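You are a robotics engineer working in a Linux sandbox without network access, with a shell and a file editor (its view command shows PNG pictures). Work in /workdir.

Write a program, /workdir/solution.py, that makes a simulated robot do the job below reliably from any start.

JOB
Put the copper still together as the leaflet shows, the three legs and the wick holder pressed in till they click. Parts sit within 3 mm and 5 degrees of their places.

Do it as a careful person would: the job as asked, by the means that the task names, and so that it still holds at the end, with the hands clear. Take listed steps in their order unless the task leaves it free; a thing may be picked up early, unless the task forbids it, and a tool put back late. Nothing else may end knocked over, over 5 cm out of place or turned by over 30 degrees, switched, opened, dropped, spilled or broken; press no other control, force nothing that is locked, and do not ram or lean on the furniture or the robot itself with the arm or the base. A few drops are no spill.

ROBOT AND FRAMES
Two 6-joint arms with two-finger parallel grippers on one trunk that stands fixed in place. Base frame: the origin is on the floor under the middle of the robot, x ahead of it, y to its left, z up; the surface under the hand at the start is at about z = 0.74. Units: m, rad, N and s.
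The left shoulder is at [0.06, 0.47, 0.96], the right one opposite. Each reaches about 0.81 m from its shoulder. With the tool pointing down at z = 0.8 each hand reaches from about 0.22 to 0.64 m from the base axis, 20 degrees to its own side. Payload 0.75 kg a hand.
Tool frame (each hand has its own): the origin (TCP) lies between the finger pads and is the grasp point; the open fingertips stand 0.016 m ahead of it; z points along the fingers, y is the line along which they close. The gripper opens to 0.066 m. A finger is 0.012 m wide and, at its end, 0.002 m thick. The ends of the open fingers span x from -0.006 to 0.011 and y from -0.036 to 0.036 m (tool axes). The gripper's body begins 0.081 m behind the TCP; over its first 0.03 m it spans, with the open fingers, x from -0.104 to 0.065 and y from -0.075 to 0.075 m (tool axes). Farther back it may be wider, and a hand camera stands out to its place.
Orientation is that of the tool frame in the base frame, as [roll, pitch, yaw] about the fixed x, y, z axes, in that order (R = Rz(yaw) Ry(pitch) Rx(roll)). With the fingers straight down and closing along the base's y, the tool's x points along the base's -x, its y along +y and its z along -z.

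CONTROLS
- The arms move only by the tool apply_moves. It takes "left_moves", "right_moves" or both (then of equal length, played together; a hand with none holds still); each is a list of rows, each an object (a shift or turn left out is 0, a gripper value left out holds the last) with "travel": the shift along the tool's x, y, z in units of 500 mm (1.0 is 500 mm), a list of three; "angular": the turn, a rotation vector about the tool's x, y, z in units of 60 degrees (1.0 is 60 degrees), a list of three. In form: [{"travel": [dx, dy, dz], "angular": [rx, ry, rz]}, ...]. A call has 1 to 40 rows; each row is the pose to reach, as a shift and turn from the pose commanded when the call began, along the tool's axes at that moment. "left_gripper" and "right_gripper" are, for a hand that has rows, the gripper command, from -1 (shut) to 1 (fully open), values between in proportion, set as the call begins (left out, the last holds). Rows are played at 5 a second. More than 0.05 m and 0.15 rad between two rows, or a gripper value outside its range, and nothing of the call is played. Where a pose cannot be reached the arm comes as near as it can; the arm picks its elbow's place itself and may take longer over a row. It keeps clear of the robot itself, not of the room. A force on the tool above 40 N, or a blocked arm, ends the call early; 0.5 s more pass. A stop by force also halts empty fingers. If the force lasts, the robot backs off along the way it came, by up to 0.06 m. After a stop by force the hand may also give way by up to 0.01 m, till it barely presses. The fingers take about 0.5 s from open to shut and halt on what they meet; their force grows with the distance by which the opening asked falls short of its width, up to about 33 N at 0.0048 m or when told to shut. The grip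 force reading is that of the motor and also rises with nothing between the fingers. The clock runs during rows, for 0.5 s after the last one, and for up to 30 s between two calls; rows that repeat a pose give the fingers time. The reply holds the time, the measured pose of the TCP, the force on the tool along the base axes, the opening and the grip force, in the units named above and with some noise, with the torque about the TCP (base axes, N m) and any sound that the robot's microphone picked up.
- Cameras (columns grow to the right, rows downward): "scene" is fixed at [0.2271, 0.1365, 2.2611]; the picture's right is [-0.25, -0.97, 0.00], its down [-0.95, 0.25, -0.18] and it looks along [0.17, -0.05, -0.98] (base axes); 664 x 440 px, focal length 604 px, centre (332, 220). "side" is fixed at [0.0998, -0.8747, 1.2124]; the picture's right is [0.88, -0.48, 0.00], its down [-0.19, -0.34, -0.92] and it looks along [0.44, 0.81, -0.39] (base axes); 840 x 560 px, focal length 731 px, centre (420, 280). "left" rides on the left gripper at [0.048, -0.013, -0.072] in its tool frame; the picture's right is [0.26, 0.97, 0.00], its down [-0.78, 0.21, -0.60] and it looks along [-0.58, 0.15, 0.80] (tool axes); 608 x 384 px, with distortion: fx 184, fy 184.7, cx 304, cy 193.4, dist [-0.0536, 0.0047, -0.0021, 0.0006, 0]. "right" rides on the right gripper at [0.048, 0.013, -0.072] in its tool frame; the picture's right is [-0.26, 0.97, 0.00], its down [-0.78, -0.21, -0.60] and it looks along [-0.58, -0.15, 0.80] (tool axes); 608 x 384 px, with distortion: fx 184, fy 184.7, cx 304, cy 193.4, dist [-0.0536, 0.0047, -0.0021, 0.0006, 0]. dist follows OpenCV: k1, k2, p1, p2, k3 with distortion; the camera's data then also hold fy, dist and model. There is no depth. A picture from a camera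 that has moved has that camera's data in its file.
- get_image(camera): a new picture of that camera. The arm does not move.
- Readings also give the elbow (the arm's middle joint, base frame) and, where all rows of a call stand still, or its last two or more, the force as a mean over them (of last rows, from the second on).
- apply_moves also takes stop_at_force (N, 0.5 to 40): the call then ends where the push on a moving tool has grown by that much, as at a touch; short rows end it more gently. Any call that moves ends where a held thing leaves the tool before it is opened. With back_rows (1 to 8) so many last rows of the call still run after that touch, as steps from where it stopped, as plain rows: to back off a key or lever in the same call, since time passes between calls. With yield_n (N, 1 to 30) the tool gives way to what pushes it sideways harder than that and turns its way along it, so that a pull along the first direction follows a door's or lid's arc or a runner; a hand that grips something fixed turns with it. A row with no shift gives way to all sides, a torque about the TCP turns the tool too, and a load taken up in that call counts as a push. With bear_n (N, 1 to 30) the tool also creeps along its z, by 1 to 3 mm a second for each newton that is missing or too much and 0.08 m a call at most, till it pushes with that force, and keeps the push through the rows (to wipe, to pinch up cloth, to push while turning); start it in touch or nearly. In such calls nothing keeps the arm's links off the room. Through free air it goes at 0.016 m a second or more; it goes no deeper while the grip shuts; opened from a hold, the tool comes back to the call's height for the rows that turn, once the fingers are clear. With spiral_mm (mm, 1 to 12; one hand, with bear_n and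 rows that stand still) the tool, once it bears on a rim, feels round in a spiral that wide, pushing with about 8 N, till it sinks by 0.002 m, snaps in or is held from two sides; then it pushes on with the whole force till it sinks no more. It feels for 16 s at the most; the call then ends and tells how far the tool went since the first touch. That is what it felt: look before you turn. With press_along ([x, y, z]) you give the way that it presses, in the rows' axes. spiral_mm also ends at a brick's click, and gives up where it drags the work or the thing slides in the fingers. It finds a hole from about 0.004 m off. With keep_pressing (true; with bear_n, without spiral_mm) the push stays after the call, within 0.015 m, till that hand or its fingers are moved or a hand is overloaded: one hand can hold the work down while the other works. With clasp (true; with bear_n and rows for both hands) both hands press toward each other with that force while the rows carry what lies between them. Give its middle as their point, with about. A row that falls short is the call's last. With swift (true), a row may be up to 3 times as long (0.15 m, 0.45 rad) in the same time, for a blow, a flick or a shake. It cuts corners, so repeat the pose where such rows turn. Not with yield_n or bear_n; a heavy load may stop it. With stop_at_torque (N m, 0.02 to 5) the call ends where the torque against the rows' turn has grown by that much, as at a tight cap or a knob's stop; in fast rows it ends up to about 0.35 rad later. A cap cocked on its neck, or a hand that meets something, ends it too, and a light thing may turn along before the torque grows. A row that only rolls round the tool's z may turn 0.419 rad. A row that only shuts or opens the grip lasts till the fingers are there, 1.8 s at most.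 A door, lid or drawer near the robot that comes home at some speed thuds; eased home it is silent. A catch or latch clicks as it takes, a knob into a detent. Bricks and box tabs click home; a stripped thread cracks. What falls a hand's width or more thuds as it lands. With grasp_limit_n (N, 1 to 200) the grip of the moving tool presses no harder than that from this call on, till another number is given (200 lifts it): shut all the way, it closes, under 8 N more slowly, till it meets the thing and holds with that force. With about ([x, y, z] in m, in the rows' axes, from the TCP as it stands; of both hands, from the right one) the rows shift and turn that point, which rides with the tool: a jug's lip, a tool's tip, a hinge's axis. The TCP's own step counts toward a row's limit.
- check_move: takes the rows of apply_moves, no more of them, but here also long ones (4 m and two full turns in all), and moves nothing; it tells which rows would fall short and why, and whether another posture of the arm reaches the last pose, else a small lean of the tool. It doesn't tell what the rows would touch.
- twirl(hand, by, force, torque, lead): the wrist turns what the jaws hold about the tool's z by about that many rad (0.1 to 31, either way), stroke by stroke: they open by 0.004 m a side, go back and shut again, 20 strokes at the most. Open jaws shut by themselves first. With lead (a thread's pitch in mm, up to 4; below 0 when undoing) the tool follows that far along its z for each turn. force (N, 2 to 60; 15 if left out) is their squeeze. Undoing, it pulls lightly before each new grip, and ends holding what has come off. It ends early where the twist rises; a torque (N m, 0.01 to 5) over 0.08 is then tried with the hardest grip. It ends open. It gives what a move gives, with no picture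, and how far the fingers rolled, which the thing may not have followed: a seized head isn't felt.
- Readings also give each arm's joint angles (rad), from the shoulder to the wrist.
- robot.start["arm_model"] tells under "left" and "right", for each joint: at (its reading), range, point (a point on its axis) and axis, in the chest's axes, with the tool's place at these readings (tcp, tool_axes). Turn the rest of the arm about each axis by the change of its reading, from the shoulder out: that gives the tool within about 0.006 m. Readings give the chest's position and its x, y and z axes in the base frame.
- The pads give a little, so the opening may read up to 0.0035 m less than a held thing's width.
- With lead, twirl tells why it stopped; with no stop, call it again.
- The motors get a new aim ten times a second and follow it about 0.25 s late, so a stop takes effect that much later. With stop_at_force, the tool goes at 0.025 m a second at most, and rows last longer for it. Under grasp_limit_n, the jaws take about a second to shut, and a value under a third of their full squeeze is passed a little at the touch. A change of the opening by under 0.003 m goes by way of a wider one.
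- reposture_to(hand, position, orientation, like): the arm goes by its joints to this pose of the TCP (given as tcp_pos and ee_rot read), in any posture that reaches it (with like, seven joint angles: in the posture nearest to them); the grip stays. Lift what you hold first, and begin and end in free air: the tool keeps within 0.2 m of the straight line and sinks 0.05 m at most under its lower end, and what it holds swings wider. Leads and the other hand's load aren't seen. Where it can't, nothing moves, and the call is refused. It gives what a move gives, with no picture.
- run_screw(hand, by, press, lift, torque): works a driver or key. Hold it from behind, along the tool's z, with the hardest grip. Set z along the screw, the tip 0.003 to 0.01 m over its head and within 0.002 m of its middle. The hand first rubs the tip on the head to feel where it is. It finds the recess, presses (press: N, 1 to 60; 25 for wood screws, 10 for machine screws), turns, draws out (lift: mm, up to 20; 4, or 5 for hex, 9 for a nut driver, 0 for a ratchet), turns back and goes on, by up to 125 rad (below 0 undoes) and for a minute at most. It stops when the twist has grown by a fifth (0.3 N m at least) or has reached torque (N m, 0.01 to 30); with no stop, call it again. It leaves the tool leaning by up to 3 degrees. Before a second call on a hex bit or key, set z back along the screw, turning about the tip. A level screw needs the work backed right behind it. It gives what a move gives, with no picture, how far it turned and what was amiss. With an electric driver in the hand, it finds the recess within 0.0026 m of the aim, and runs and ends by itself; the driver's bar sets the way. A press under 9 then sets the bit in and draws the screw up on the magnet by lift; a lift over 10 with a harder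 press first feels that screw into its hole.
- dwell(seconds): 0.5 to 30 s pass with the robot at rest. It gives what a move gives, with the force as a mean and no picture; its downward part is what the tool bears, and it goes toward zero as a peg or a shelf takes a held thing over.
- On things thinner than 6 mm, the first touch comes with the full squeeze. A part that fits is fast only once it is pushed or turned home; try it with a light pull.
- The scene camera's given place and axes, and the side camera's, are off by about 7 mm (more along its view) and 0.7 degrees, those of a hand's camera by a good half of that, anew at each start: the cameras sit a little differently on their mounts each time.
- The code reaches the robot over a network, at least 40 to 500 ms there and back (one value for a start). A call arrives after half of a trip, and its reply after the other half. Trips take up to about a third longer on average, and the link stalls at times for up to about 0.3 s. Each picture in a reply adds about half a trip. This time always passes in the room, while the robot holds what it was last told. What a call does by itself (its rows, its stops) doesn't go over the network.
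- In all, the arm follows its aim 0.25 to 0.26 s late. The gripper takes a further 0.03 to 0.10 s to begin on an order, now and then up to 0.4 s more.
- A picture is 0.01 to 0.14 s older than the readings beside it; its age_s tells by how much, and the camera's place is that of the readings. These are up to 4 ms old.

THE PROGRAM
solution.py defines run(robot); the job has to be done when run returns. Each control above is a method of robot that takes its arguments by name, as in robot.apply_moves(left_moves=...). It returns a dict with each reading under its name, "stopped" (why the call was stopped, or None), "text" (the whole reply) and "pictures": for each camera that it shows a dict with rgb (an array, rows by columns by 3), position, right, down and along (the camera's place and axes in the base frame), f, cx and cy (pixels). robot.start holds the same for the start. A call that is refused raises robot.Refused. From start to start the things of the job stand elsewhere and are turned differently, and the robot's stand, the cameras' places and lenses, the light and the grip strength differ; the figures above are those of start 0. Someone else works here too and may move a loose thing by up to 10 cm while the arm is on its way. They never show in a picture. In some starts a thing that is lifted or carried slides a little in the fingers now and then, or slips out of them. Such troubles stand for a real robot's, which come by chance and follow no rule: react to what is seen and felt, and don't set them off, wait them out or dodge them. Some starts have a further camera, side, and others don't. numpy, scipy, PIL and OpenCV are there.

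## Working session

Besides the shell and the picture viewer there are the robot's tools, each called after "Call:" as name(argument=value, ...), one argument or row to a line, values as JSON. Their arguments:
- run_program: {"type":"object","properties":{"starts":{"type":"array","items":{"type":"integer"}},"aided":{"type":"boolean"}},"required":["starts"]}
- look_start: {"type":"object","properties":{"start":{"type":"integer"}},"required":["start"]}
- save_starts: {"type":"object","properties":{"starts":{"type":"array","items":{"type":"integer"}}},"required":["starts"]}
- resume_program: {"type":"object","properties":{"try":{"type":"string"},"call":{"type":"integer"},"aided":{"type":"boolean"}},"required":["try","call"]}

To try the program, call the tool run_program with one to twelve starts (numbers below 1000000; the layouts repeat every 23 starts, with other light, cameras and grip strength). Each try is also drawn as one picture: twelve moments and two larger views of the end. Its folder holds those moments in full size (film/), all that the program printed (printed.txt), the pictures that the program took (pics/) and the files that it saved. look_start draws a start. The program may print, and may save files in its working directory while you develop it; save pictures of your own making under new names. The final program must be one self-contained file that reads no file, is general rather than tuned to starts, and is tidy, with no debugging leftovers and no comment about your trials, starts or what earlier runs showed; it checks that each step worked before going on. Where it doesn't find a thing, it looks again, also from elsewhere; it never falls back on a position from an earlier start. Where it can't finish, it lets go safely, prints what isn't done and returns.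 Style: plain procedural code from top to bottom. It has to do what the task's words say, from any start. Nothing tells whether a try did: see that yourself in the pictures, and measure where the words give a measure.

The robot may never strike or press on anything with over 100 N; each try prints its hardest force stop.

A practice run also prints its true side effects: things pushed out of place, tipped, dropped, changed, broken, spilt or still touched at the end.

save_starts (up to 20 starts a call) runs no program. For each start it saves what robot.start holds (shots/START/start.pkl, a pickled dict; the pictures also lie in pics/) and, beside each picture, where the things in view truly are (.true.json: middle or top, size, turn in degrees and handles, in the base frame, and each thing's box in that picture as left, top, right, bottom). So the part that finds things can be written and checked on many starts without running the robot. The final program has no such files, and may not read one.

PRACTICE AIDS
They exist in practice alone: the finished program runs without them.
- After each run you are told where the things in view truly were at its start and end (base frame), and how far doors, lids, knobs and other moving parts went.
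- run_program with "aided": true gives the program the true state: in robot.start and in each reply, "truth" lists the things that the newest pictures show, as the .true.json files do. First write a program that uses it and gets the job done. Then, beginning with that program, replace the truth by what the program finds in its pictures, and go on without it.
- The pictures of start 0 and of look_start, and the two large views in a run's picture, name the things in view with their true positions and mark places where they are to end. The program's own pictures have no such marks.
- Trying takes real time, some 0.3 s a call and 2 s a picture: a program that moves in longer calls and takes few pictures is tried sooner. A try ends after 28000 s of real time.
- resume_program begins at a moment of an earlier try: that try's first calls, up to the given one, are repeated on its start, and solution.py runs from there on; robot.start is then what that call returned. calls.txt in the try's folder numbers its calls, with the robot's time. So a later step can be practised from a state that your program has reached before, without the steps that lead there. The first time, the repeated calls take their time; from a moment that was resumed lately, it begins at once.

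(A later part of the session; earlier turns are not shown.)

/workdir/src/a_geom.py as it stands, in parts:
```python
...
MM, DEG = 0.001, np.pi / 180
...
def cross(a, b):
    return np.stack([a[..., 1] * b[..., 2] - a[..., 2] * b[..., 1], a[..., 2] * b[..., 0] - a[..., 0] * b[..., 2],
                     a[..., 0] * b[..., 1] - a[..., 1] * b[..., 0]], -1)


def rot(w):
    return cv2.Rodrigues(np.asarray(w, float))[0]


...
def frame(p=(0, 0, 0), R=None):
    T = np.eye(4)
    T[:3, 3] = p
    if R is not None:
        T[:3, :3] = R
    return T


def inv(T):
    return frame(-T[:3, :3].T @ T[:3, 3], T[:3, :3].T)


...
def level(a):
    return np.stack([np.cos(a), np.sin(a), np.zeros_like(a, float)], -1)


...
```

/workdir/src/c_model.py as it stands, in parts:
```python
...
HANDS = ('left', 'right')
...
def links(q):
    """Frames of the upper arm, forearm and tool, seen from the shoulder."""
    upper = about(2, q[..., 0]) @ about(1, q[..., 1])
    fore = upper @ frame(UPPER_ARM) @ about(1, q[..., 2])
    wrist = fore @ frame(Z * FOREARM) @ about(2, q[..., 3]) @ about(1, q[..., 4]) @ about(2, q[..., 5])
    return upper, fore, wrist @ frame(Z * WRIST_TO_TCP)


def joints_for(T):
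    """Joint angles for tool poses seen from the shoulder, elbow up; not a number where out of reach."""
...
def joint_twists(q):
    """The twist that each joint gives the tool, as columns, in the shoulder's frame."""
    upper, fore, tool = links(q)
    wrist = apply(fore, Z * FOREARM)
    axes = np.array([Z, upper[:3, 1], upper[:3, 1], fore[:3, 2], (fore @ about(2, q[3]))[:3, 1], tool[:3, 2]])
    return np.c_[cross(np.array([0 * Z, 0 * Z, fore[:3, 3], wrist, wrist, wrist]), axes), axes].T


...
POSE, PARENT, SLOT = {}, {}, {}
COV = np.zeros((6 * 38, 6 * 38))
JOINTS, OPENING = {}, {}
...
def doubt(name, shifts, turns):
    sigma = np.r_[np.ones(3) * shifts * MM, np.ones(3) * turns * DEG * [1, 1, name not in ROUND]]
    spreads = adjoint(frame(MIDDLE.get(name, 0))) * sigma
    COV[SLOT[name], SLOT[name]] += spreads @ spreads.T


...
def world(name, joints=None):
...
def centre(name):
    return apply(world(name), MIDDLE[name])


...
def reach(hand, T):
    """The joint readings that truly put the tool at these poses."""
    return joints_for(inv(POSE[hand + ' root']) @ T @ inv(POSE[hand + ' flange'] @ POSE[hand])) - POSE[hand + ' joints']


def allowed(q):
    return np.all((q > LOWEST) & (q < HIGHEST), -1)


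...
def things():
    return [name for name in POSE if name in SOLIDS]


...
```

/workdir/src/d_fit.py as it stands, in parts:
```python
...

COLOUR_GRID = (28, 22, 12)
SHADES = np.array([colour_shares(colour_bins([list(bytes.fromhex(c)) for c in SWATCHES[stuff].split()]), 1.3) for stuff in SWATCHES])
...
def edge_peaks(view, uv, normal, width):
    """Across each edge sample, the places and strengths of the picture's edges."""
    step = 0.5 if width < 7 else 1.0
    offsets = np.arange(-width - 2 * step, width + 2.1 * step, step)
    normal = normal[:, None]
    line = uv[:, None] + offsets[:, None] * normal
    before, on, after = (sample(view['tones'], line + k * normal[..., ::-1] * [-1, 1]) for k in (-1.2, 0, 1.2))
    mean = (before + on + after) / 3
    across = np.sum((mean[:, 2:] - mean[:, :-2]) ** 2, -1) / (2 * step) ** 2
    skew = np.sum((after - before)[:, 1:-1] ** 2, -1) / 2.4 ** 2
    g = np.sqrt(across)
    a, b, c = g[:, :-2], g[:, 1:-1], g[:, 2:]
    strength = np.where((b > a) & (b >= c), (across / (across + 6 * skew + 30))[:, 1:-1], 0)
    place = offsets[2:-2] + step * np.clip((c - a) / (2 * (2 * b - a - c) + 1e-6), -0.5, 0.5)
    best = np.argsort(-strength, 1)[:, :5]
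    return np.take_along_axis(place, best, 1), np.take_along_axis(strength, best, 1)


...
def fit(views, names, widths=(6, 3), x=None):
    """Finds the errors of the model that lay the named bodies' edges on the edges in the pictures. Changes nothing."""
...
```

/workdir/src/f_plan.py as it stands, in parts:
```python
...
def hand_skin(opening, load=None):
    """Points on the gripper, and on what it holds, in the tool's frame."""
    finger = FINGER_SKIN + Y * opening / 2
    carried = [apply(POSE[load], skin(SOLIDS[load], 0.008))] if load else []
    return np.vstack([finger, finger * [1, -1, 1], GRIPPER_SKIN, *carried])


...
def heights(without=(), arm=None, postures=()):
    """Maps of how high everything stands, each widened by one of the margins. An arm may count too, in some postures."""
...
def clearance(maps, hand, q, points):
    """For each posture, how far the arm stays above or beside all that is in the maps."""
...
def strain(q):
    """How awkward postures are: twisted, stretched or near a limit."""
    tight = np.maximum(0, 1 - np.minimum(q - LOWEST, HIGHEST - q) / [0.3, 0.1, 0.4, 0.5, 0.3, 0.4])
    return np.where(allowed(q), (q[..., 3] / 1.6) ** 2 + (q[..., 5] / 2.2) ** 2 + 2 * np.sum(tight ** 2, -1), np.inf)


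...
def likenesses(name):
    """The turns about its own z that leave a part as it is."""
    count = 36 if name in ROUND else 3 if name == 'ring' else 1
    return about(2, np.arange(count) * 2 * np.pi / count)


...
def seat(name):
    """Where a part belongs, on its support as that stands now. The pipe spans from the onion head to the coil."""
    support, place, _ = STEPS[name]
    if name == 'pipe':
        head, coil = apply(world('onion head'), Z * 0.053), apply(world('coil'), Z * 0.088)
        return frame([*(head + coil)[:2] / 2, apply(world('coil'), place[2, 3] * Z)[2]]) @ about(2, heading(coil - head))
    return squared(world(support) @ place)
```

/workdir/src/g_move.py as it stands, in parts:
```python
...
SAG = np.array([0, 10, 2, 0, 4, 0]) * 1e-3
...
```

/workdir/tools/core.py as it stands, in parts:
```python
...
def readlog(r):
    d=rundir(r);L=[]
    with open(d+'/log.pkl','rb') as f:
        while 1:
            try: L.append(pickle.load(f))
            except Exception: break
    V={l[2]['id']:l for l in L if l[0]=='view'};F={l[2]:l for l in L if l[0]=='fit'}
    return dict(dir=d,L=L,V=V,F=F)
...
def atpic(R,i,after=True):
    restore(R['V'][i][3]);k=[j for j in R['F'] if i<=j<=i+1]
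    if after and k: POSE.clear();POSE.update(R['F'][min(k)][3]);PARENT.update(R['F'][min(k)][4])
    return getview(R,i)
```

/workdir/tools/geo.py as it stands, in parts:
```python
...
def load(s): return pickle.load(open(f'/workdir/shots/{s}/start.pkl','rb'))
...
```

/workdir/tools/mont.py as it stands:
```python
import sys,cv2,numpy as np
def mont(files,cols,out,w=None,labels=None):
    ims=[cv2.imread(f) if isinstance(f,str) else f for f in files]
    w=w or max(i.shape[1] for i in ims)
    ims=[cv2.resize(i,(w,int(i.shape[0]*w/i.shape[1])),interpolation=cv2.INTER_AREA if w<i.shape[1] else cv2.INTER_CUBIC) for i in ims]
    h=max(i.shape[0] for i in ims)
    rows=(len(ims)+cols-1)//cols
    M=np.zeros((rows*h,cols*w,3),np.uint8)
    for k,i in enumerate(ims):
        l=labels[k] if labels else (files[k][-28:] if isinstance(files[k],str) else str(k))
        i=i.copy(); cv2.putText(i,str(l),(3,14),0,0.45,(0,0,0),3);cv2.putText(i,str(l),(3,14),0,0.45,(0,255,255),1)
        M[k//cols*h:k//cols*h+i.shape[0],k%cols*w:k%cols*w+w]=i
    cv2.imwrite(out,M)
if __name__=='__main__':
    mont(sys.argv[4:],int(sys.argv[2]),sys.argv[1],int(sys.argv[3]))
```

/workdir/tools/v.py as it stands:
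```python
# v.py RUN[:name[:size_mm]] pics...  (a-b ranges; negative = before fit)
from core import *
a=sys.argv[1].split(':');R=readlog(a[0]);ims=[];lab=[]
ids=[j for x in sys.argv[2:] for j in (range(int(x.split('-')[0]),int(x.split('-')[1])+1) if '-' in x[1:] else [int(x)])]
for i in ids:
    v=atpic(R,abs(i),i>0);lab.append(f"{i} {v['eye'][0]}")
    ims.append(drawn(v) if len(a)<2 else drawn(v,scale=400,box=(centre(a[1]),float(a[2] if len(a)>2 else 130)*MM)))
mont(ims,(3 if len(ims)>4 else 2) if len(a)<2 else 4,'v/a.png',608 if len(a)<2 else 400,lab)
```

View /workdir/start0/pics/000_side.png

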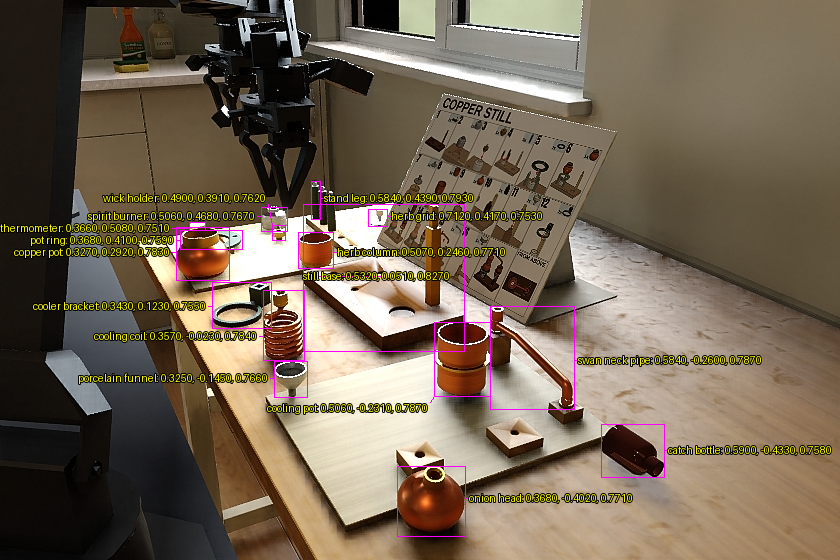

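```bash
cd /workdir; for r in 014_start21 014_start4; do echo == $r; grep -v "no room" runs/$r/trace.txt | cut -c1-210 | grep -v "^.*tour" | awk '!/REPLY None \[.stops so far/' | sed -n 1,75p; done
```

```text
== 014_start21
[34 p16 96s] recognise pipe 133 0.54
[34 p16 96s] recognise ring 92 0.68
[34 p16 96s] recognise first leg 65 0.6
[34 p16 96s] recognise second leg 47 0.6
[34 p16 96s] recognise third leg 36 0.62
[34 p16 96s] recognise bracket 118 0.66
[34 p16 96s] recognise coil 14 0.21
[34 p16 96s] recognise cooling pot 108 0.62
[34 p16 96s] recognise pot 93 0.64
[34 p16 96s] recognise column 88 0.56
[34 p16 96s] recognise onion head 89 0.66
[34 p16 96s] recognise bottle 56 0.56
[34 p16 96s] recognise burner 43 0.49
[34 p16 96s] recognise grid 62 0.56
[34 p16 96s] recognise funnel 53 0.55
[34 p16 96s] recognise thermometer 40 0.54
[34 p16 96s] recognise wick holder 21 0.47
[34 p16 96s] plan burner left -2.16 False
[36 p17 131s] pick burner 0.57 [ -3.9   6.6  40.6 -14.3 -17.6  -0.7]
[38 p18 133s] pick burner 0.61 [ 2.   0.1 25.8 -1.1 -1.9  0.7]
[40 p19 135s] pick burner 0.53 [ 1.  -0.2  0.5 -0.5 -0.6  0.7]
[41 p19 137s] shut 46.7 23.7
[43 p20 139s] lifted 46.7 0.59 [-0.1  0.1 -0.4 -3.3  0.2 -0. ]
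[47 p22 152s] check 0.47 0.66 0.66 [  3.6  -1.7  24.8   4.3 -10.8   0. ]
[50 p24 155s] check 0.51 0.68 0.68 [-3.1  2.4 11.8  9.8  5.8  0. ]
[53 p26 157s] check 0.51 0.67 0.67 [-2.3  2.7  5.3  7.3  8.9 -0. ]
[56 p28 159s] check 0.53 0.67 0.67 [-0.   0.3  7.3 -1.9  2.4  0. ]
[57 p28 161s] down [-0.7  0.8 -1.3  3.4  4.   0. ] [ -2.4  19.1   6.4   1.4 -10.5  -2. ] [-0.4, 0.8, 6.6]
[58 p28 163s] down [-0.2  0.5 -1.5  2.3  2.2 -0. ] [ -1.1  32.8   9.7  -2.1 -25.6   4.5] [-3.6, 5.3, 14.0]
[60 p30 163s] check 0.49 0.67 0.67 [-0.2  0.7 -1.6  1.6  2.7 -0. ]
[65 p32 168s] check 0.56 0.67 0.67 [-0.5  0.5 -1.4  1.7 10.6 -0. ]
[65 p32 168s] PLACED burner 0.67 -1.44 0.61 on base [-65.3  -3.4  16.6] on support [-65.3  -3.4  16.6]
[65 p32 168s] plan wick holder left -3.05 False
[67 p33 177s] pick wick holder 0.46 [  2.9   3.4  54.1 -17.3  13.5   2.1]
[69 p34 179s] pick wick holder 0.54 [ -3.5   0.9  20.2  -2.8 -12.4   5.9]
[71 p35 181s] pick wick holder 0.53 [-0.6 -0.2 -1.2  2.2 -3.2 -6.7]
[72 p35 183s] shut 22.8 24.7
[74 p36 185s] lifted 22.8 0.53 [ -0.2   0.2  -0.1  -4.3 -18.2  -0. ]
[78 p38 194s] check 0.43 0.56 0.71 [ -1.   -1.6  21.  -16.4  17.2   0. ]
[81 p40 197s] wider wick holder 0.4 0.39 -0.29
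[81 p40 197s] check 0.4 0.55 0.7 [ 0.6  2.  17.2 -0.9  5.6  0. ]
[84 p42 200s] wider wick holder 0.4 0.4 -0.38
[84 p42 200s] check 0.4 0.51 0.68 [-0.6  1.7 10.8 -0.6  0.4  0. ]
[87 p44 203s] wider wick holder 0.39 0.39 -0.13
[87 p44 203s] check 0.39 0.52 0.69 [-1.8  1.1 11.2  1.6  6.  -0. ]
[90 p46 206s] wider wick holder 0.39 0.39 -0.09
[90 p46 206s] check 0.39 0.52 0.69 [-1.1  0.7 11.6  2.3  3.6 -0. ]
[92 p46 210s] down [ 0.8  0.   6.3  0.1 -2.3 -0. ] [  0.6  22.6  10.2  -2.1 -10.    2.5] [1.6, -1.3, 6.2]
[94 p48 210s] wider wick holder 0.38 0.38 -0.24
[94 p48 210s] check 0.38 0.52 0.69 [ 0.5  0.   6.2  1.  -2.8  0. ]
[97 p50 214s] wider burner 0.29 0.51 12.25
[97 p50 214s] wider wick holder 0.39 0.38 -0.4
[97 p50 214s] check 0.39 0.51 0.69 [ 0.3  0.1  5.4 -1.7  6.2 -0. ]
[98 p50 218s] down [ 2.1 -0.4  2.3 -1.8 -7.7 -0. ] [ -1.7  26.2  12.7   3.6 -10.6  -3. ] [2.3, -1.6, 7.4]
[100 p52 218s] wider wick holder 0.39 0.39 -0.01
[100 p52 218s] check 0.39 0.49 0.7 [ 1.  -0.   2.6 -3.1 -7.2  0. ]
[101 p52 222s] press 8 [  1.5   0.1   0.4  -3.3 -11.9   0. ] [1.5, -0.5, 8.5]
[102 p52 225s] REPLY None ['heard: snap']
[102 p52 225s] press 14 [  2.4  -0.1  -1.9  -3.4 -17.9  -0. ] [-1.2, 2.9, 16.6]
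[103 p52 228s] press 22 [  4.2  -0.2  -3.3  -3.5 -27.9   0. ] [-2.8, 7.0, 23.0]
[104 p52 230s] press 30 [  6.4  -0.   -8.9  -3.7 -38.9  -0. ] [-2.6, 6.1, 32.2]
[109 p54 236s] wider wick holder 0.28 0.47 10.13
[109 p54 236s] check 0.47 0.46 0.67 [  1.5  -0.2  -0.6  -3.6 -23.4   0. ]
[109 p54 236s] PLACED wick holder 1.53 -0.6 1.36 on base [-64.5  -5.   47.3] on support [ 1.2 -0.9 29.2]
[109 p54 236s] plan first leg left -1.29 False
[112 p55 246s] pick first leg 0.67 [-7.2  3.3 42.1 -9.4 -0.2 -2.7]
[114 p56 248s] pick first leg 0.71 [-4.3 -1.4 23.8  0.3  3.1  1.9]
[116 p57 250s] pick first leg 0.72 [-1.6 -1.5 -1.2  3.1 -1.8  3.9]
[118 p58 252s] pick first leg 0.7 [-1.   0.2 -0.  -5.  -0.3 -2. ]
[119 p58 254s] shut 14.9 24.0
[121 p59 256s] lifted 14.9 0.58 [ 0.2  0.2  0.1 -1.9  5.4 -0.3]
[125 p61 270s] check 0.58 0.57 0.57 [-0.6  3.9 34.6 16.4  2.3  0. ]
[128 p63 273s] check 0.58 0.58 0.58 [-0.  -1.  19.2 -3.4  2.4 -0. ]
[131 p65 274s] check 0.57 0.58 0.58 [ 0.4 -0.6 16.9 -2.9  1.7  0. ]
[132 p65 277s] down [-0.7  0.1  8.2 -2.2  2.4  0. ] [ 0.3 17.6  8.8  1.9 -9.1 -1.5] [2.4, -3.5, 2.8]
== 014_start4
[14 p6 46s] recognise base 18 0.67
[29 p13 88s] recognise base 53 0.45
[34 p15 103s] recognise base 18 0.67
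[49 p22 145s] recognise base 62 0.47
[70 p32 211s] recognise pipe 56 0.33
[70 p32 211s] recognise ring 48 0.52
[70 p32 211s] recognise first leg 55 0.41
[70 p32 211s] recognise second leg 51 0.39
[70 p32 211s] recognise third leg 52 0.42
[70 p32 211s] recognise bracket 97 0.54
[70 p32 211s] recognise coil 61 0.45
[70 p32 211s] recognise cooling pot 102 0.49
[70 p32 211s] recognise pot 70 0.49
[70 p32 211s] recognise column 103 0.5
[70 p32 211s] recognise onion head 80 0.56
[70 p32 211s] recognise bottle 42 0.5
[70 p32 211s] recognise burner 26 0.38
[70 p32 211s] recognise grid 37 0.54
[70 p32 211s] recognise funnel 0 0
[70 p32 211s] recognise thermometer 19 0.43
[70 p32 211s] recognise wick holder 12 0.4
[70 p32 211s] plan burner left -3.26 False
[72 p33 248s] pick burner 0.46 [ 17.2   4.3  32.2 -12.3 -21.2   2.7]
[74 p34 250s] pick burner 0.48 [10.3  0.8 20.6 -3.1 -3.8 -0.3]
[76 p35 252s] pick burner 0.52 [ 0.7 -0.2 -0.7  3.4  7.1 -0.7]
[77 p35 254s] shut 46.5 33.5
[79 p36 257s] lifted 46.5 0.57 [-0.3 -0.  -0.   2.6  1.7 -1.5]
[84 p38 277s] check 0.45 0.5 0.5 [-0.2  0.5 27.7 22.8 -4.1 -0. ]
[87 p40 280s] check 0.46 0.51 0.51 [ 0.9  0.6 14.4 -1.9 -3.8  0. ]
[90 p42 282s] check 0.45 0.51 0.51 [ 0.2  0.5  8.  -2.7 -0.8  0. ]
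[91 p42 284s] down [ 0.8 -0.3 -0.5 -3.8 -0.  -0. ] [-3.4 18.9 -3.2  8.3 -2.9 -7.1] [-2.7, 3.5, 2.0]
[92 p42 286s] down [  1.9  -1.1  -1.4  -3.1 -12.2  -0. ] [-1.6 33.6 -0.4 -2.7 -4.8 -5. ] [-8.6, 7.3, 13.9]
[94 p44 286s] check 0.46 0.5 0.5 [ 0.4 -0.5 -1.1  7.9  5.3  0. ]
[99 p46 292s] check 0.49 0.53 0.53 [ 0.2 -0.1 -0.5 13.2  3.9  0. ]
[99 p46 292s] PLACED burner 0.17 -0.5 0.79 on base [-64.9  -3.8  17.5] on support [-64.9  -3.8  17.5]
[108 p50 322s] recognise wick holder 22 0.49
[108 p50 322s] plan wick holder left -5.55 False
[110 p51 327s] pick wick holder 0.5 [12.3  1.  44.1 -1.  -5.8  2.2]
[112 p52 329s] pick wick holder 0.57 [11.5 -0.2 23.8  0.8  1.1  2. ]
[114 p53 331s] pick wick holder 0.59 [ 1.4 -0.4  1.8  0.8  4.9 -6. ]
[116 p54 333s] pick wick holder 0.59 [ 0.2 -0.   0.  -1.4  1.  -0.4]
[117 p54 335s] shut 22.8 32.8
[119 p55 337s] lifted 22.8 0.58 [ -0.2   0.1  -0.1 -11.2  -7.1   4.1]
[123 p57 353s] check 0.44 0.5 0.58 [-0.9  0.7 27.7 10.9 10.   0. ]
[126 p59 356s] wider wick holder 0.41 0.41 -0.09
[126 p59 356s] check 0.41 0.5 0.59 [-1.   1.4 19.2  4.6  8.6  0. ]
[129 p61 359s] check 0.44 0.49 0.58 [ 0.9  0.2 13.9 -3.3 -1.4  0. ]
[130 p61 362s] down [ 0.3  0.6  7.5 -1.  -5.6 -0. ] [-3.6 24.9  2.   5.3 -1.5 -0. ] [0.5, -0.9, 2.8]
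[131 p61 363s] down [ 1.3  0.5  5.6  2.2 -9.2 -0. ] [-2.2 31.5 -0.7  1.6 -5.6  1.3] [-8.7, 5.9, 7.4]
[133 p63 363s] check 0.46 0.42 0.58 [ 0.2  0.1  5.2  0.3 -5.7  0. ]
[134 p63 367s] press 8 [  1.8   0.3   5.1   1.9 -12.2  -0. ] [-7.9, 6.1, 9.8]
[135 p63 369s] REPLY None ['heard: snap']
[135 p63 369s] press 14 [  3.9   0.7   2.9   3.6 -22.6  -0. ] [-8.8, 7.4, 15.5]
[136 p63 372s] press 22 [ 10.3   0.1   2.9   5.4 -49.3   0. ] [-11.4, 7.3, 21.8]
[137 p63 375s] press 30 [ 22.2  -2.4   1.5   9.9 -97.   -0. ] [-13.6, 5.6, 29.6]
[142 p65 379s] wider burner 0.1 0.13 2.11
[142 p65 379s] wider wick holder 0.12 0.16 1.04
[142 p65 379s] check 0.12 0.1 0.48 [  24.2   -2.4    1.7   12.6 -104.6    0. ]
[142 p65 379s] PLACED wick holder 24.3 1.68 6.03 on base [-44.2  11.3  49.2] on support [ 13.8 -19.9  32.2]
[142 p65 379s] plan wick holder left -3.4 False
[144 p65 394s] plan wick holder left -3.4 False
```

```bash
cd /workdir; export OPENBLAS_NUM_THREADS=1; cat > tools/k1.py <<'EOF'
from core import *
rows=[]
for r in sys.argv[1:]:
    R=readlog(r);calls={l[1]:l for l in R['L'] if l[0]=='call'}
    # reconstruct commanded pose by chaining the rows from the last free-air re-sync
    for l in R['L']:
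        if l[0]=='follow':
            _,n,hand,q0,a0,post,q1,a,k=l
            if n not in calls: continue
            c=calls[n];g=c[4];mv=c[3].get(hand+'_moves')
            if mv is None or g['stopped'] or len(post)>35: continue
            D=frame(np.array(mv[-1]['travel'])*.5,rot(np.array(mv[-1]['angular'])*60*DEG))
            aim=joints_for(links(q0+a0-SAG)[2]@D)+SAG
            T=links(q1)[2];F=np.array(g[hand+'_wrist_force']);M=np.array(g[hand+'_wrist_torque'])
            tau=-joint_twists(q1).T@np.r_[F,M+np.cross(T[:3,3],F)]
            rows.append((r,n,hand,k.get('touching',False),(aim-q1)*1000,tau,F))
for r in rows:
    if r[3]: print(r[0],r[1],r[2],r[4],r[5],r[6])
for r in sys.argv[1:]:
  for hand in HANDS:
    A=np.array([x[4] for x in rows if x[0]==r and x[2]==hand]);B=np.array([x[5] for x in rows if x[0]==r and x[2]==hand])
    if len(A)>8: print(r,hand,len(A),np.array([np.polyfit(A[:,j],B[:,j],1)[0]*1000 for j in range(6)]),np.array([np.corrcoef(A[:,j],B[:,j])[0,1] for j in range(6)]),B.mean(0),B.std(0))
EOF
python3 tools/k1.py 014_start21 014_start4
```

```text
014_start21 57 left [ -2.37  19.07   6.4    1.37 -10.52  -1.98] [-0.05  3.3   1.39  0.02 -0.32  0.01] [-0.4  0.8  6.6]
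014_start21 58 left [ -1.05  32.75   9.71  -2.12 -25.56   4.45] [ 0.12  6.04  1.34 -0.08 -1.74  0.1 ] [-3.6  5.3 14. ]
014_start21 61 left [-0.02  1.32 -2.47  0.15  4.29  0.06] [ 0.27  0.71  1.08  0.06  0.67 -0.  ] [ 1.1 -2.8  0.2]
014_start21 92 left [  0.6   22.63  10.19  -2.14 -10.03   2.52] [-0.41  3.37  2.04 -0.08  0.1   0.04] [ 1.6 -1.3  6.2]
014_start21 98 left [ -1.71  26.21  12.71   3.59 -10.61  -3.  ] [-0.6   4.02  2.48 -0.18  0.14 -0.01] [ 2.3 -1.6  7.4]
014_start21 105 left [ 0.68  2.71 -4.91 -2.26  5.14  1.44] [-0.26 14.53  6.84  0.08 -0.91 -0.02] [-0.2  1.4 28.4]
014_start21 132 left [ 0.26 17.57  8.77  1.89 -9.11 -1.52] [-0.02  1.68  1.66 -0.06  0.46 -0.01] [ 2.4 -3.5  2.8]
014_start21 133 left [ -1.82  21.64   7.19  -2.52 -10.51  -4.86] [-0.01  5.26  3.55 -0.06  0.36  0.04] [ 2.6 -4.   9.6]
014_start21 134 left [ -1.26  31.85  12.17  -3.74 -23.95  -1.81] [ 0.11  6.97  2.41 -0.03 -1.6  -0.01] [-2.1  2.8 15.4]
014_start21 141 left [ 0.21  3.01 -6.27 -1.02  7.76 -3.52] [ 0.01 20.03 10.39 -0.15 -0.27 -0.4 ] [ 2.  -1.8 37.6]
014_start4 91 left [-3.4  18.87 -3.16  8.34 -2.9  -7.14] [-0.71  0.24 -1.   -0.02 -0.79  0.05] [-2.7  3.5  2. ]
014_start4 92 left [-1.65 33.58 -0.38 -2.65 -4.84 -5.01] [-0.41  5.83  0.39 -0.17 -1.17 -0.01] [-8.6  7.3 13.9]
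014_start4 95 left [-0.53  0.6  -1.84  2.54  3.6  -6.88] [ 0.51  2.59  2.02 -0.13  0.51 -0.08] [ 1.6 -2.5  4.1]
014_start4 130 left [-3.57 24.94  1.96  5.27 -1.48 -0.05] [ 0.3   1.55  0.96  0.12  0.05 -0.02] [ 0.5 -0.9  2.8]
014_start4 131 left [-2.23 31.51 -0.73  1.63 -5.57  1.32] [ 0.55  2.63 -0.95  0.12 -1.89 -0.  ] [-8.7  5.9  7.4]
014_start4 138 left [ 1.16 -2.76  2.68  2.79  7.48 -4.2 ] [ 2.22 16.17  6.9   1.18 -0.12  0.06] [-10.2   3.9  28.8]
014_start21 left 67 [  1.98  71.09 128.39   2.27  -2.57   1.1 ] [ 0.04  0.36  0.48  0.1  -0.02  0.16] [-0.05  0.63  0.2  -0.04 -0.21 -0.  ] [0.32 3.59 2.78 0.17 1.34 0.06]
014_start21 right 15 [ 11.72   0.8  118.64  11.2  -37.02   0.56] [ 0.21  0.01  0.58  0.55 -0.21  0.19] [-0.01 -0.01  0.06  0.03 -0.15  0.  ] [0.55 0.79 2.22 0.18 1.43 0.02]
014_start4 left 53 [-1.51 32.68 49.64  0.86 30.32  0.01] [-0.03  0.27  0.24  0.04  0.21  0.  ] [ 0.04  0.49  0.25  0.03 -0.06  0.01] [0.48 2.62 2.02 0.21 1.18 0.03]
014_start4 right 17 [-13.4   -1.62  83.48  -2.61  38.84   0.12] [-0.27 -0.03  0.43 -0.16  0.2   0.05] [ 0.09  0.05  0.13 -0.11 -0.   -0.  ] [0.45 0.75 2.09 0.16 1.31 0.03]
```

```bash
cd /workdir; export OPENBLAS_NUM_THREADS=1; cat tools/t12.py | head -40; ls shots/0 shots/0/pics; cat > tools/q1.py <<'EOF'
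from core import *
mix = np.array([[1 / 3, 1 / 3, 1 / 3], [1.3, -1.3, 0], [0, 0.8, -0.8]])
def stats(rgb):
    t=cv2.GaussianBlur(cv2.transform(rgb.astype(np.float32),mix),(0,0),0.6)
    gx=np.sum(cv2.Sobel(t,-1,1,0,scale=1/8)**2,-1);gy=np.sum(cv2.Sobel(t,-1,0,1,scale=1/8)**2,-1)
    return np.percentile((gx+gy)/2,[25,50,90,98]),rgb.mean()
for s in range(0,40,2):
    d=pickle.load(open(f'shots/{s}/start.pkl','rb'))['pictures']
    print(s,*[f"{c[0]} {stats(np.array(d[c]['rgb']))[0].round(1)} {stats(np.array(d[c]['rgb']))[1]:.0f}" for c in ('scene','left','right')])
EOF
python3 tools/q1.py | sed 's/  */ /g'
```

```text
from core import *
import collections
D=collections.defaultdict(list)
for s in sys.argv[1:]:
    R=readlog(s)
    for l in R['L']:
        if l[0]=='fit' and l[2]>15:
            for n in l[5]: D[n].append((l[6][n],l[5][n]))
for n,v in D.items():
    v=np.array(v);print(f'{n:13}',*[f"{lo}+: n{k.sum():3} {np.percentile(v[k,1],[0,10,50]).round(2)}" for lo,hi in ((15,40),(40,90),(90,1e9)) if (k:=(v[:,0]>=lo)&(v[:,0]<hi)).any()])
shots/0:
pics
start.pkl

shots/0/pics:
000_left.json
000_left.png
000_left.true.json
000_right.json
000_right.png
000_right.true.json
000_scene.json
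000_scene.png
000_scene.true.json
000_side.json
000_side.png
000_side.true.json
0 s [ 0.4 1.7 83.6 765.8] 98 l [ 0.3 1.4 133.2 787.6] 91 r [ 0.3 1. 76.6 493.6] 81
2 s [ 0.8 2.7 78.1 608.7] 119 l [ 0.4 2. 154.6 879.9] 117 r [ 0.3 1.1 89.5 547.9] 104
4 s [ 0.4 1.8 81.9 741.5] 107 l [ 0.3 1.3 89.6 464.2] 93 r [ 0.3 1.3 86.4 534.4] 100
6 s [ 0.6 2.1 61.1 617. ] 103 l [ 0.3 1.3 122.4 626.4] 109 r [ 0.4 1.6 113.5 780. ] 90
8 s [ 0.5 2.3 129.5 971.6] 104 l [ 0.3 1.3 111.7 695.4] 103 r [ 0.3 1.2 95.8 503.4] 94
10 s [ 0.4 2. 141.2 1198. ] 126 l [ 0.4 1.9 157.7 959.6] 117 r [ 0.3 1.5 119.3 876.3] 123
12 s [ 0.4 1.7 95.4 701.1] 101 l [ 0.3 1.3 112. 715.3] 99 r [ 0.3 1.1 70.9 561.1] 93
14 s [ 0.3 1.3 108.3 938.4] 101 l [ 0.3 1.7 104.8 537.6] 103 r [ 0.3 1. 90.3 599.7] 83
16 s [ 0.5 2.2 101.6 753.2] 95 l [ 0.3 1.2 92.6 702.9] 83 r [ 0.4 1.6 128.5 710.2] 102
18 s [ 0.3 1.3 97.9 826.5] 104 l [ 0.3 1.2 106.7 558.2] 107 r [ 0.3 1.1 83.1 513.3] 102
20 s [ 0.6 2.4 90.6 758.7] 117 l [ 0.4 1.7 172.4 1070.4] 133 r [ 0.3 1.1 87.8 536.3] 86
22 s [ 0.9 3.7 136.9 1075.6] 158 l [ 0.3 1.1 81.8 399.9] 106 r [ 0.4 1.8 113. 608.3] 108
24 s [ 0.5 2. 113.4 798.2] 108 l [ 0.3 1.3 117.8 726.5] 102 r [ 0.3 1.3 100.9 593.8] 94
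26 s [ 0.3 1.7 125.4 911.5] 136 l [ 0.3 1.5 112.7 759.6] 122 r [ 0.4 1.4 83.5 586.2] 97
28 s [ 0.3 1.5 92.4 827.5] 109 l [ 0.4 1.5 145.8 806.7] 118 r [ 0.4 1.8 140.5 826.9] 123
30 s [ 0.4 1.6 54.7 533.1] 114 l [ 0.3 0.7 48.1 446.8] 104 r [ 0.3 1.3 120. 794.8] 112
32 s [ 0.5 2.2 84.6 810.5] 102 l [ 0.3 1.4 129.6 683.9] 112 r [ 0.4 1.6 145.7 1020.1] 108
34 s [ 0.3 1.4 103.5 970.3] 98 l [ 0.3 1.7 116.6 507. ] 98 r [ 0.3 1.2 89.9 615.2] 77
36 s [ 0.5 2.4 122.6 1215.7] 127 l [ 0.3 1.2 146.1 1026.5] 119 r [ 0.3 1. 79. 400.6] 93
38 s [ 0.3 1.5 92. 819.4] 99 l [ 0.3 1.3 130.6 747.1] 112 r [ 0.4 1.8 104.7 775.7] 118
```

```bash
cd /workdir; export OPENBLAS_NUM_THREADS=1; sed -i 's/(across \/ (across + 6 \* skew + 30))/(across \/ (across + 6 * skew + FAINT))/' src/d_fit.py; sed -i 's/^COLOUR_GRID = (28, 22, 12)/COLOUR_GRID, FAINT = (28, 22, 12), 30/' src/d_fit.py; cat > tools/q2.py <<'EOF'
from core import *
rng=np.random.default_rng(0)
for r,ids in (('014_start4',list(range(14,20))+list(range(24,64,2))),('014_start21',list(range(3,16,2))+list(range(17,60,3)))):
    R=readlog(r)
    for FAINT in (30,15,8,4):
        good=[];bad=[];rng=np.random.default_rng(0)
        for i in ids:
            v=atpic(R,i)
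            if v['eye'].startswith('scene'): continue
            names=[n for n in things() if n not in('leaflet','right tray')]
            res=fit([v],names,(3,));cand=[n for n in res['match'] if res['count'][n]>50]
            good+=[res['match'][n] for n in cand]
            for n in cand[:4]:
                kept=POSE[n];C=COV.copy();POSE[n]=kept@frame(level(np.array(rng.uniform(0,6.3)))*0.03);doubt(n,2,3)
                b=fit([v],[n],(6,3))
                if b['count'].get(n,0)>50: bad.append(b['match'][n])
                POSE[n]=kept;COV[:]=C
        print(r,FAINT,len(good),np.percentile(good,[3,10,50]),len(bad),np.percentile(bad,[50,90,97]))
EOF
python3 tools/q2.py
```

```text
014_start4 30 76 [0.28 0.33 0.5 ] 52 [0.11 0.24 0.35]
014_start4 15 76 [0.28 0.33 0.5 ] 52 [0.11 0.24 0.35]
014_start4 8 76 [0.28 0.33 0.5 ] 52 [0.11 0.24 0.35]
014_start4 4 76 [0.28 0.33 0.5 ] 52 [0.11 0.24 0.35]
014_start21 30 106 [0.36 0.41 0.58] 64 [0.12 0.3  0.35]
014_start21 15 106 [0.36 0.41 0.58] 64 [0.12 0.3  0.35]
014_start21 8 106 [0.36 0.41 0.58] 64 [0.12 0.3  0.35]
014_start21 4 106 [0.36 0.41 0.58] 64 [0.12 0.3  0.35]
```

```bash
cd /workdir; export OPENBLAS_NUM_THREADS=1; sed -i 's/        good=\[\];bad=\[\]/        sys.modules["core"].FAINT=FAINT;good=[];bad=[]/' tools/q2.py; python3 tools/q2.py
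```

```text
014_start4 30 76 [0.28 0.33 0.5 ] 52 [0.11 0.24 0.35]
014_start4 15 76 [0.29 0.35 0.53] 52 [0.12 0.27 0.37]
014_start4 8 76 [0.3  0.36 0.56] 52 [0.14 0.29 0.37]
014_start4 4 76 [0.3  0.37 0.57] 52 [0.15 0.31 0.38]
014_start21 30 106 [0.36 0.41 0.58] 64 [0.12 0.3  0.35]
014_start21 15 106 [0.37 0.44 0.6 ] 64 [0.14 0.31 0.37]
014_start21 8 106 [0.37 0.45 0.61] 64 [0.16 0.33 0.4 ]
014_start21 4 106 [0.37 0.45 0.62] 64 [0.17 0.35 0.43]
```

```bash
cd /workdir; export OPENBLAS_NUM_THREADS=1; sed -i 's/^COLOUR_GRID, FAINT = (28, 22, 12), 30/COLOUR_GRID, FAINT = (28, 22, 12), 20/' src/d_fit.py; for r in 014_start21 014_start4; do echo == $r; cut -c1-170 runs/$r/trace.txt | grep -v "tour" | awk '!/REPLY None \[.stops so far/' | uniq -c | sed -n '76,110p'; done
```

```text
== 014_start21
      1 [133 p65 278s] REPLY None ['heard: snap']
      1 [133 p65 278s] down [-1.   0.2  1.2  0.4  3.3  0. ] [ -1.8  21.6   7.2  -2.5 -10.5  -4.9] [2.6, -4.0, 9.6]
      1 [134 p65 280s] down [-0.6  0.5  1.1  1.1  1.5  0. ] [ -1.3  31.9  12.2  -3.7 -23.9  -1.8] [-2.1, 2.8, 15.4]
      1 [136 p67 280s] check 0.62 0.55 0.55 [-0.8  0.5  1.1  1.9  2.5 -0. ]
      1 [137 p67 283s] press 8 [-0.8  0.4  1.2  1.8  2.9  0. ] [-2.3, 4.2, 12.2]
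      1 [138 p67 286s] press 14 [-0.9  0.5  1.1  1.8  2.9 -0. ] [-0.1, -0.3, 15.4]
      1 [139 p67 288s] press 22 [  3.7   2.4  -6.7  11.7 -10.6  -0. ] [-2.2, 4.4, 18.9]
      1 [140 p67 291s] press 30 [ 14.9   6.8 -33.3  31.4 -43.6   0. ] [1.1, -1.8, 27.2]
      1 [142 p67 293s] REPLY stopped in row 1 (left hand): the force on the tool passed its limit at 41 N (the readings are from after the stop); the commanded pose is now the me
      1 [152 p71 326s] recognise first leg 0 0
      1 [173 p81 384s] recognise first leg 18 0.83
      1 [173 p81 384s] plan first leg left -2.29 False
      1 [174 p81 388s] REPLY None ['heard: thud', 'stops so far: 1, the hardest at 41 N']
      1 [176 p82 391s] pick first leg 0.76 [ -2.    0.8  44.2  -3.9 -12.1  -0.3]
      1 [178 p83 393s] pick first leg 0 [ 2.  -0.2 25.9  0.5  8.4 -3.8]
      1 [180 p84 395s] pick first leg 0 [ 0.  -1.2  0.7  5.   1.1  4.3]
      1 [181 p84 397s] shut 14.7 24.0
      1 [183 p85 399s] lifted 14.7 0.64 [-0.7  0.3 -0.  15.7 -7.  -0. ]
     90 [185 p85 412s] no room to place
      1 [185 p85 412s] plan first leg left -1.01 False
== 014_start4
```

```bash
cd /workdir; export OPENBLAS_NUM_THREADS=1; cat > tools/q3.py <<'EOF'
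from core import *
R=readlog('014_start21');v=atpic(R,85);name='first leg';hand='left'
print(POSE[name].round(3),PARENT[name],world(hand).round(3),OPENING)
T=seat(name)@likenesses(name)@inv(POSE[name])
q=reach(hand,T);print(allowed(q).sum(),strain(q).min())
print(clearance(heights(),hand,q[allowed(q)],hand_skin(0.031))*1000)
for n in things(): print(n,centre(n),PARENT[n],world(n)[2,2].round(2))
EOF
python3 tools/q3.py; python3 tools/v.py 014_start21 81 82 83 85
```

```text
[[-0.77  0.64  0.01  0.  ]
 [ 0.64  0.77  0.02 -0.  ]
 [ 0.01  0.02 -1.    0.08]
 [ 0.    0.    0.    1.  ]] left [[-0.77  0.64  0.    0.54]
 [ 0.64  0.77  0.    0.34]
 [ 0.    0.   -1.    0.87]
 [ 0.    0.    0.    1.  ]] {'left': 0.0147, 'right': 0.0663}
33 0.00020912944691016608
[10.   10.   10.   10.   10.   10.   10.   10.   10.   10.   10.   10.47 18.   18.   18.   18.   10.   10.   10.   10.   10.   10.   10.   10.   10.   10.62 16.5  18.
 18.   18.   18.   14.98 10.  ]
base [0.41 0.   0.76] None 1.0
left tray [0.42 0.25 0.75] None 1.0
right tray [ 0.4  -0.3   0.76] None 1.0
leaflet [0.65 0.04 0.87] None 1.0
pipe [ 0.55 -0.3   0.79] None 1.0
ring [0.33 0.31 0.76] None 1.0
second leg [0.54 0.3  0.79] None 1.0
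third leg [0.54 0.34 0.79] None 1.0
bracket [ 0.4  -0.49  0.75] None 1.0
cooling pot [ 0.36 -0.14  0.78] None 1.0
pot [0.33 0.19 0.78] None 1.0
column [0.71 0.39 0.76] None 1.0
onion head [ 0.48 -0.3   0.77] None 1.0
bottle [ 0.29 -0.12  0.77] None 1.0
burner [0.34 0.01 0.78] base 1.0
grid [0.45 0.16 0.76] None 1.0
funnel [ 0.55 -0.13  0.76] None 0.99
thermometer [0.6  0.24 0.75] None 1.0
wick holder [0.34 0.01 0.8 ] base 1.0
first leg [0.54 0.34 0.84] left 1.0
```

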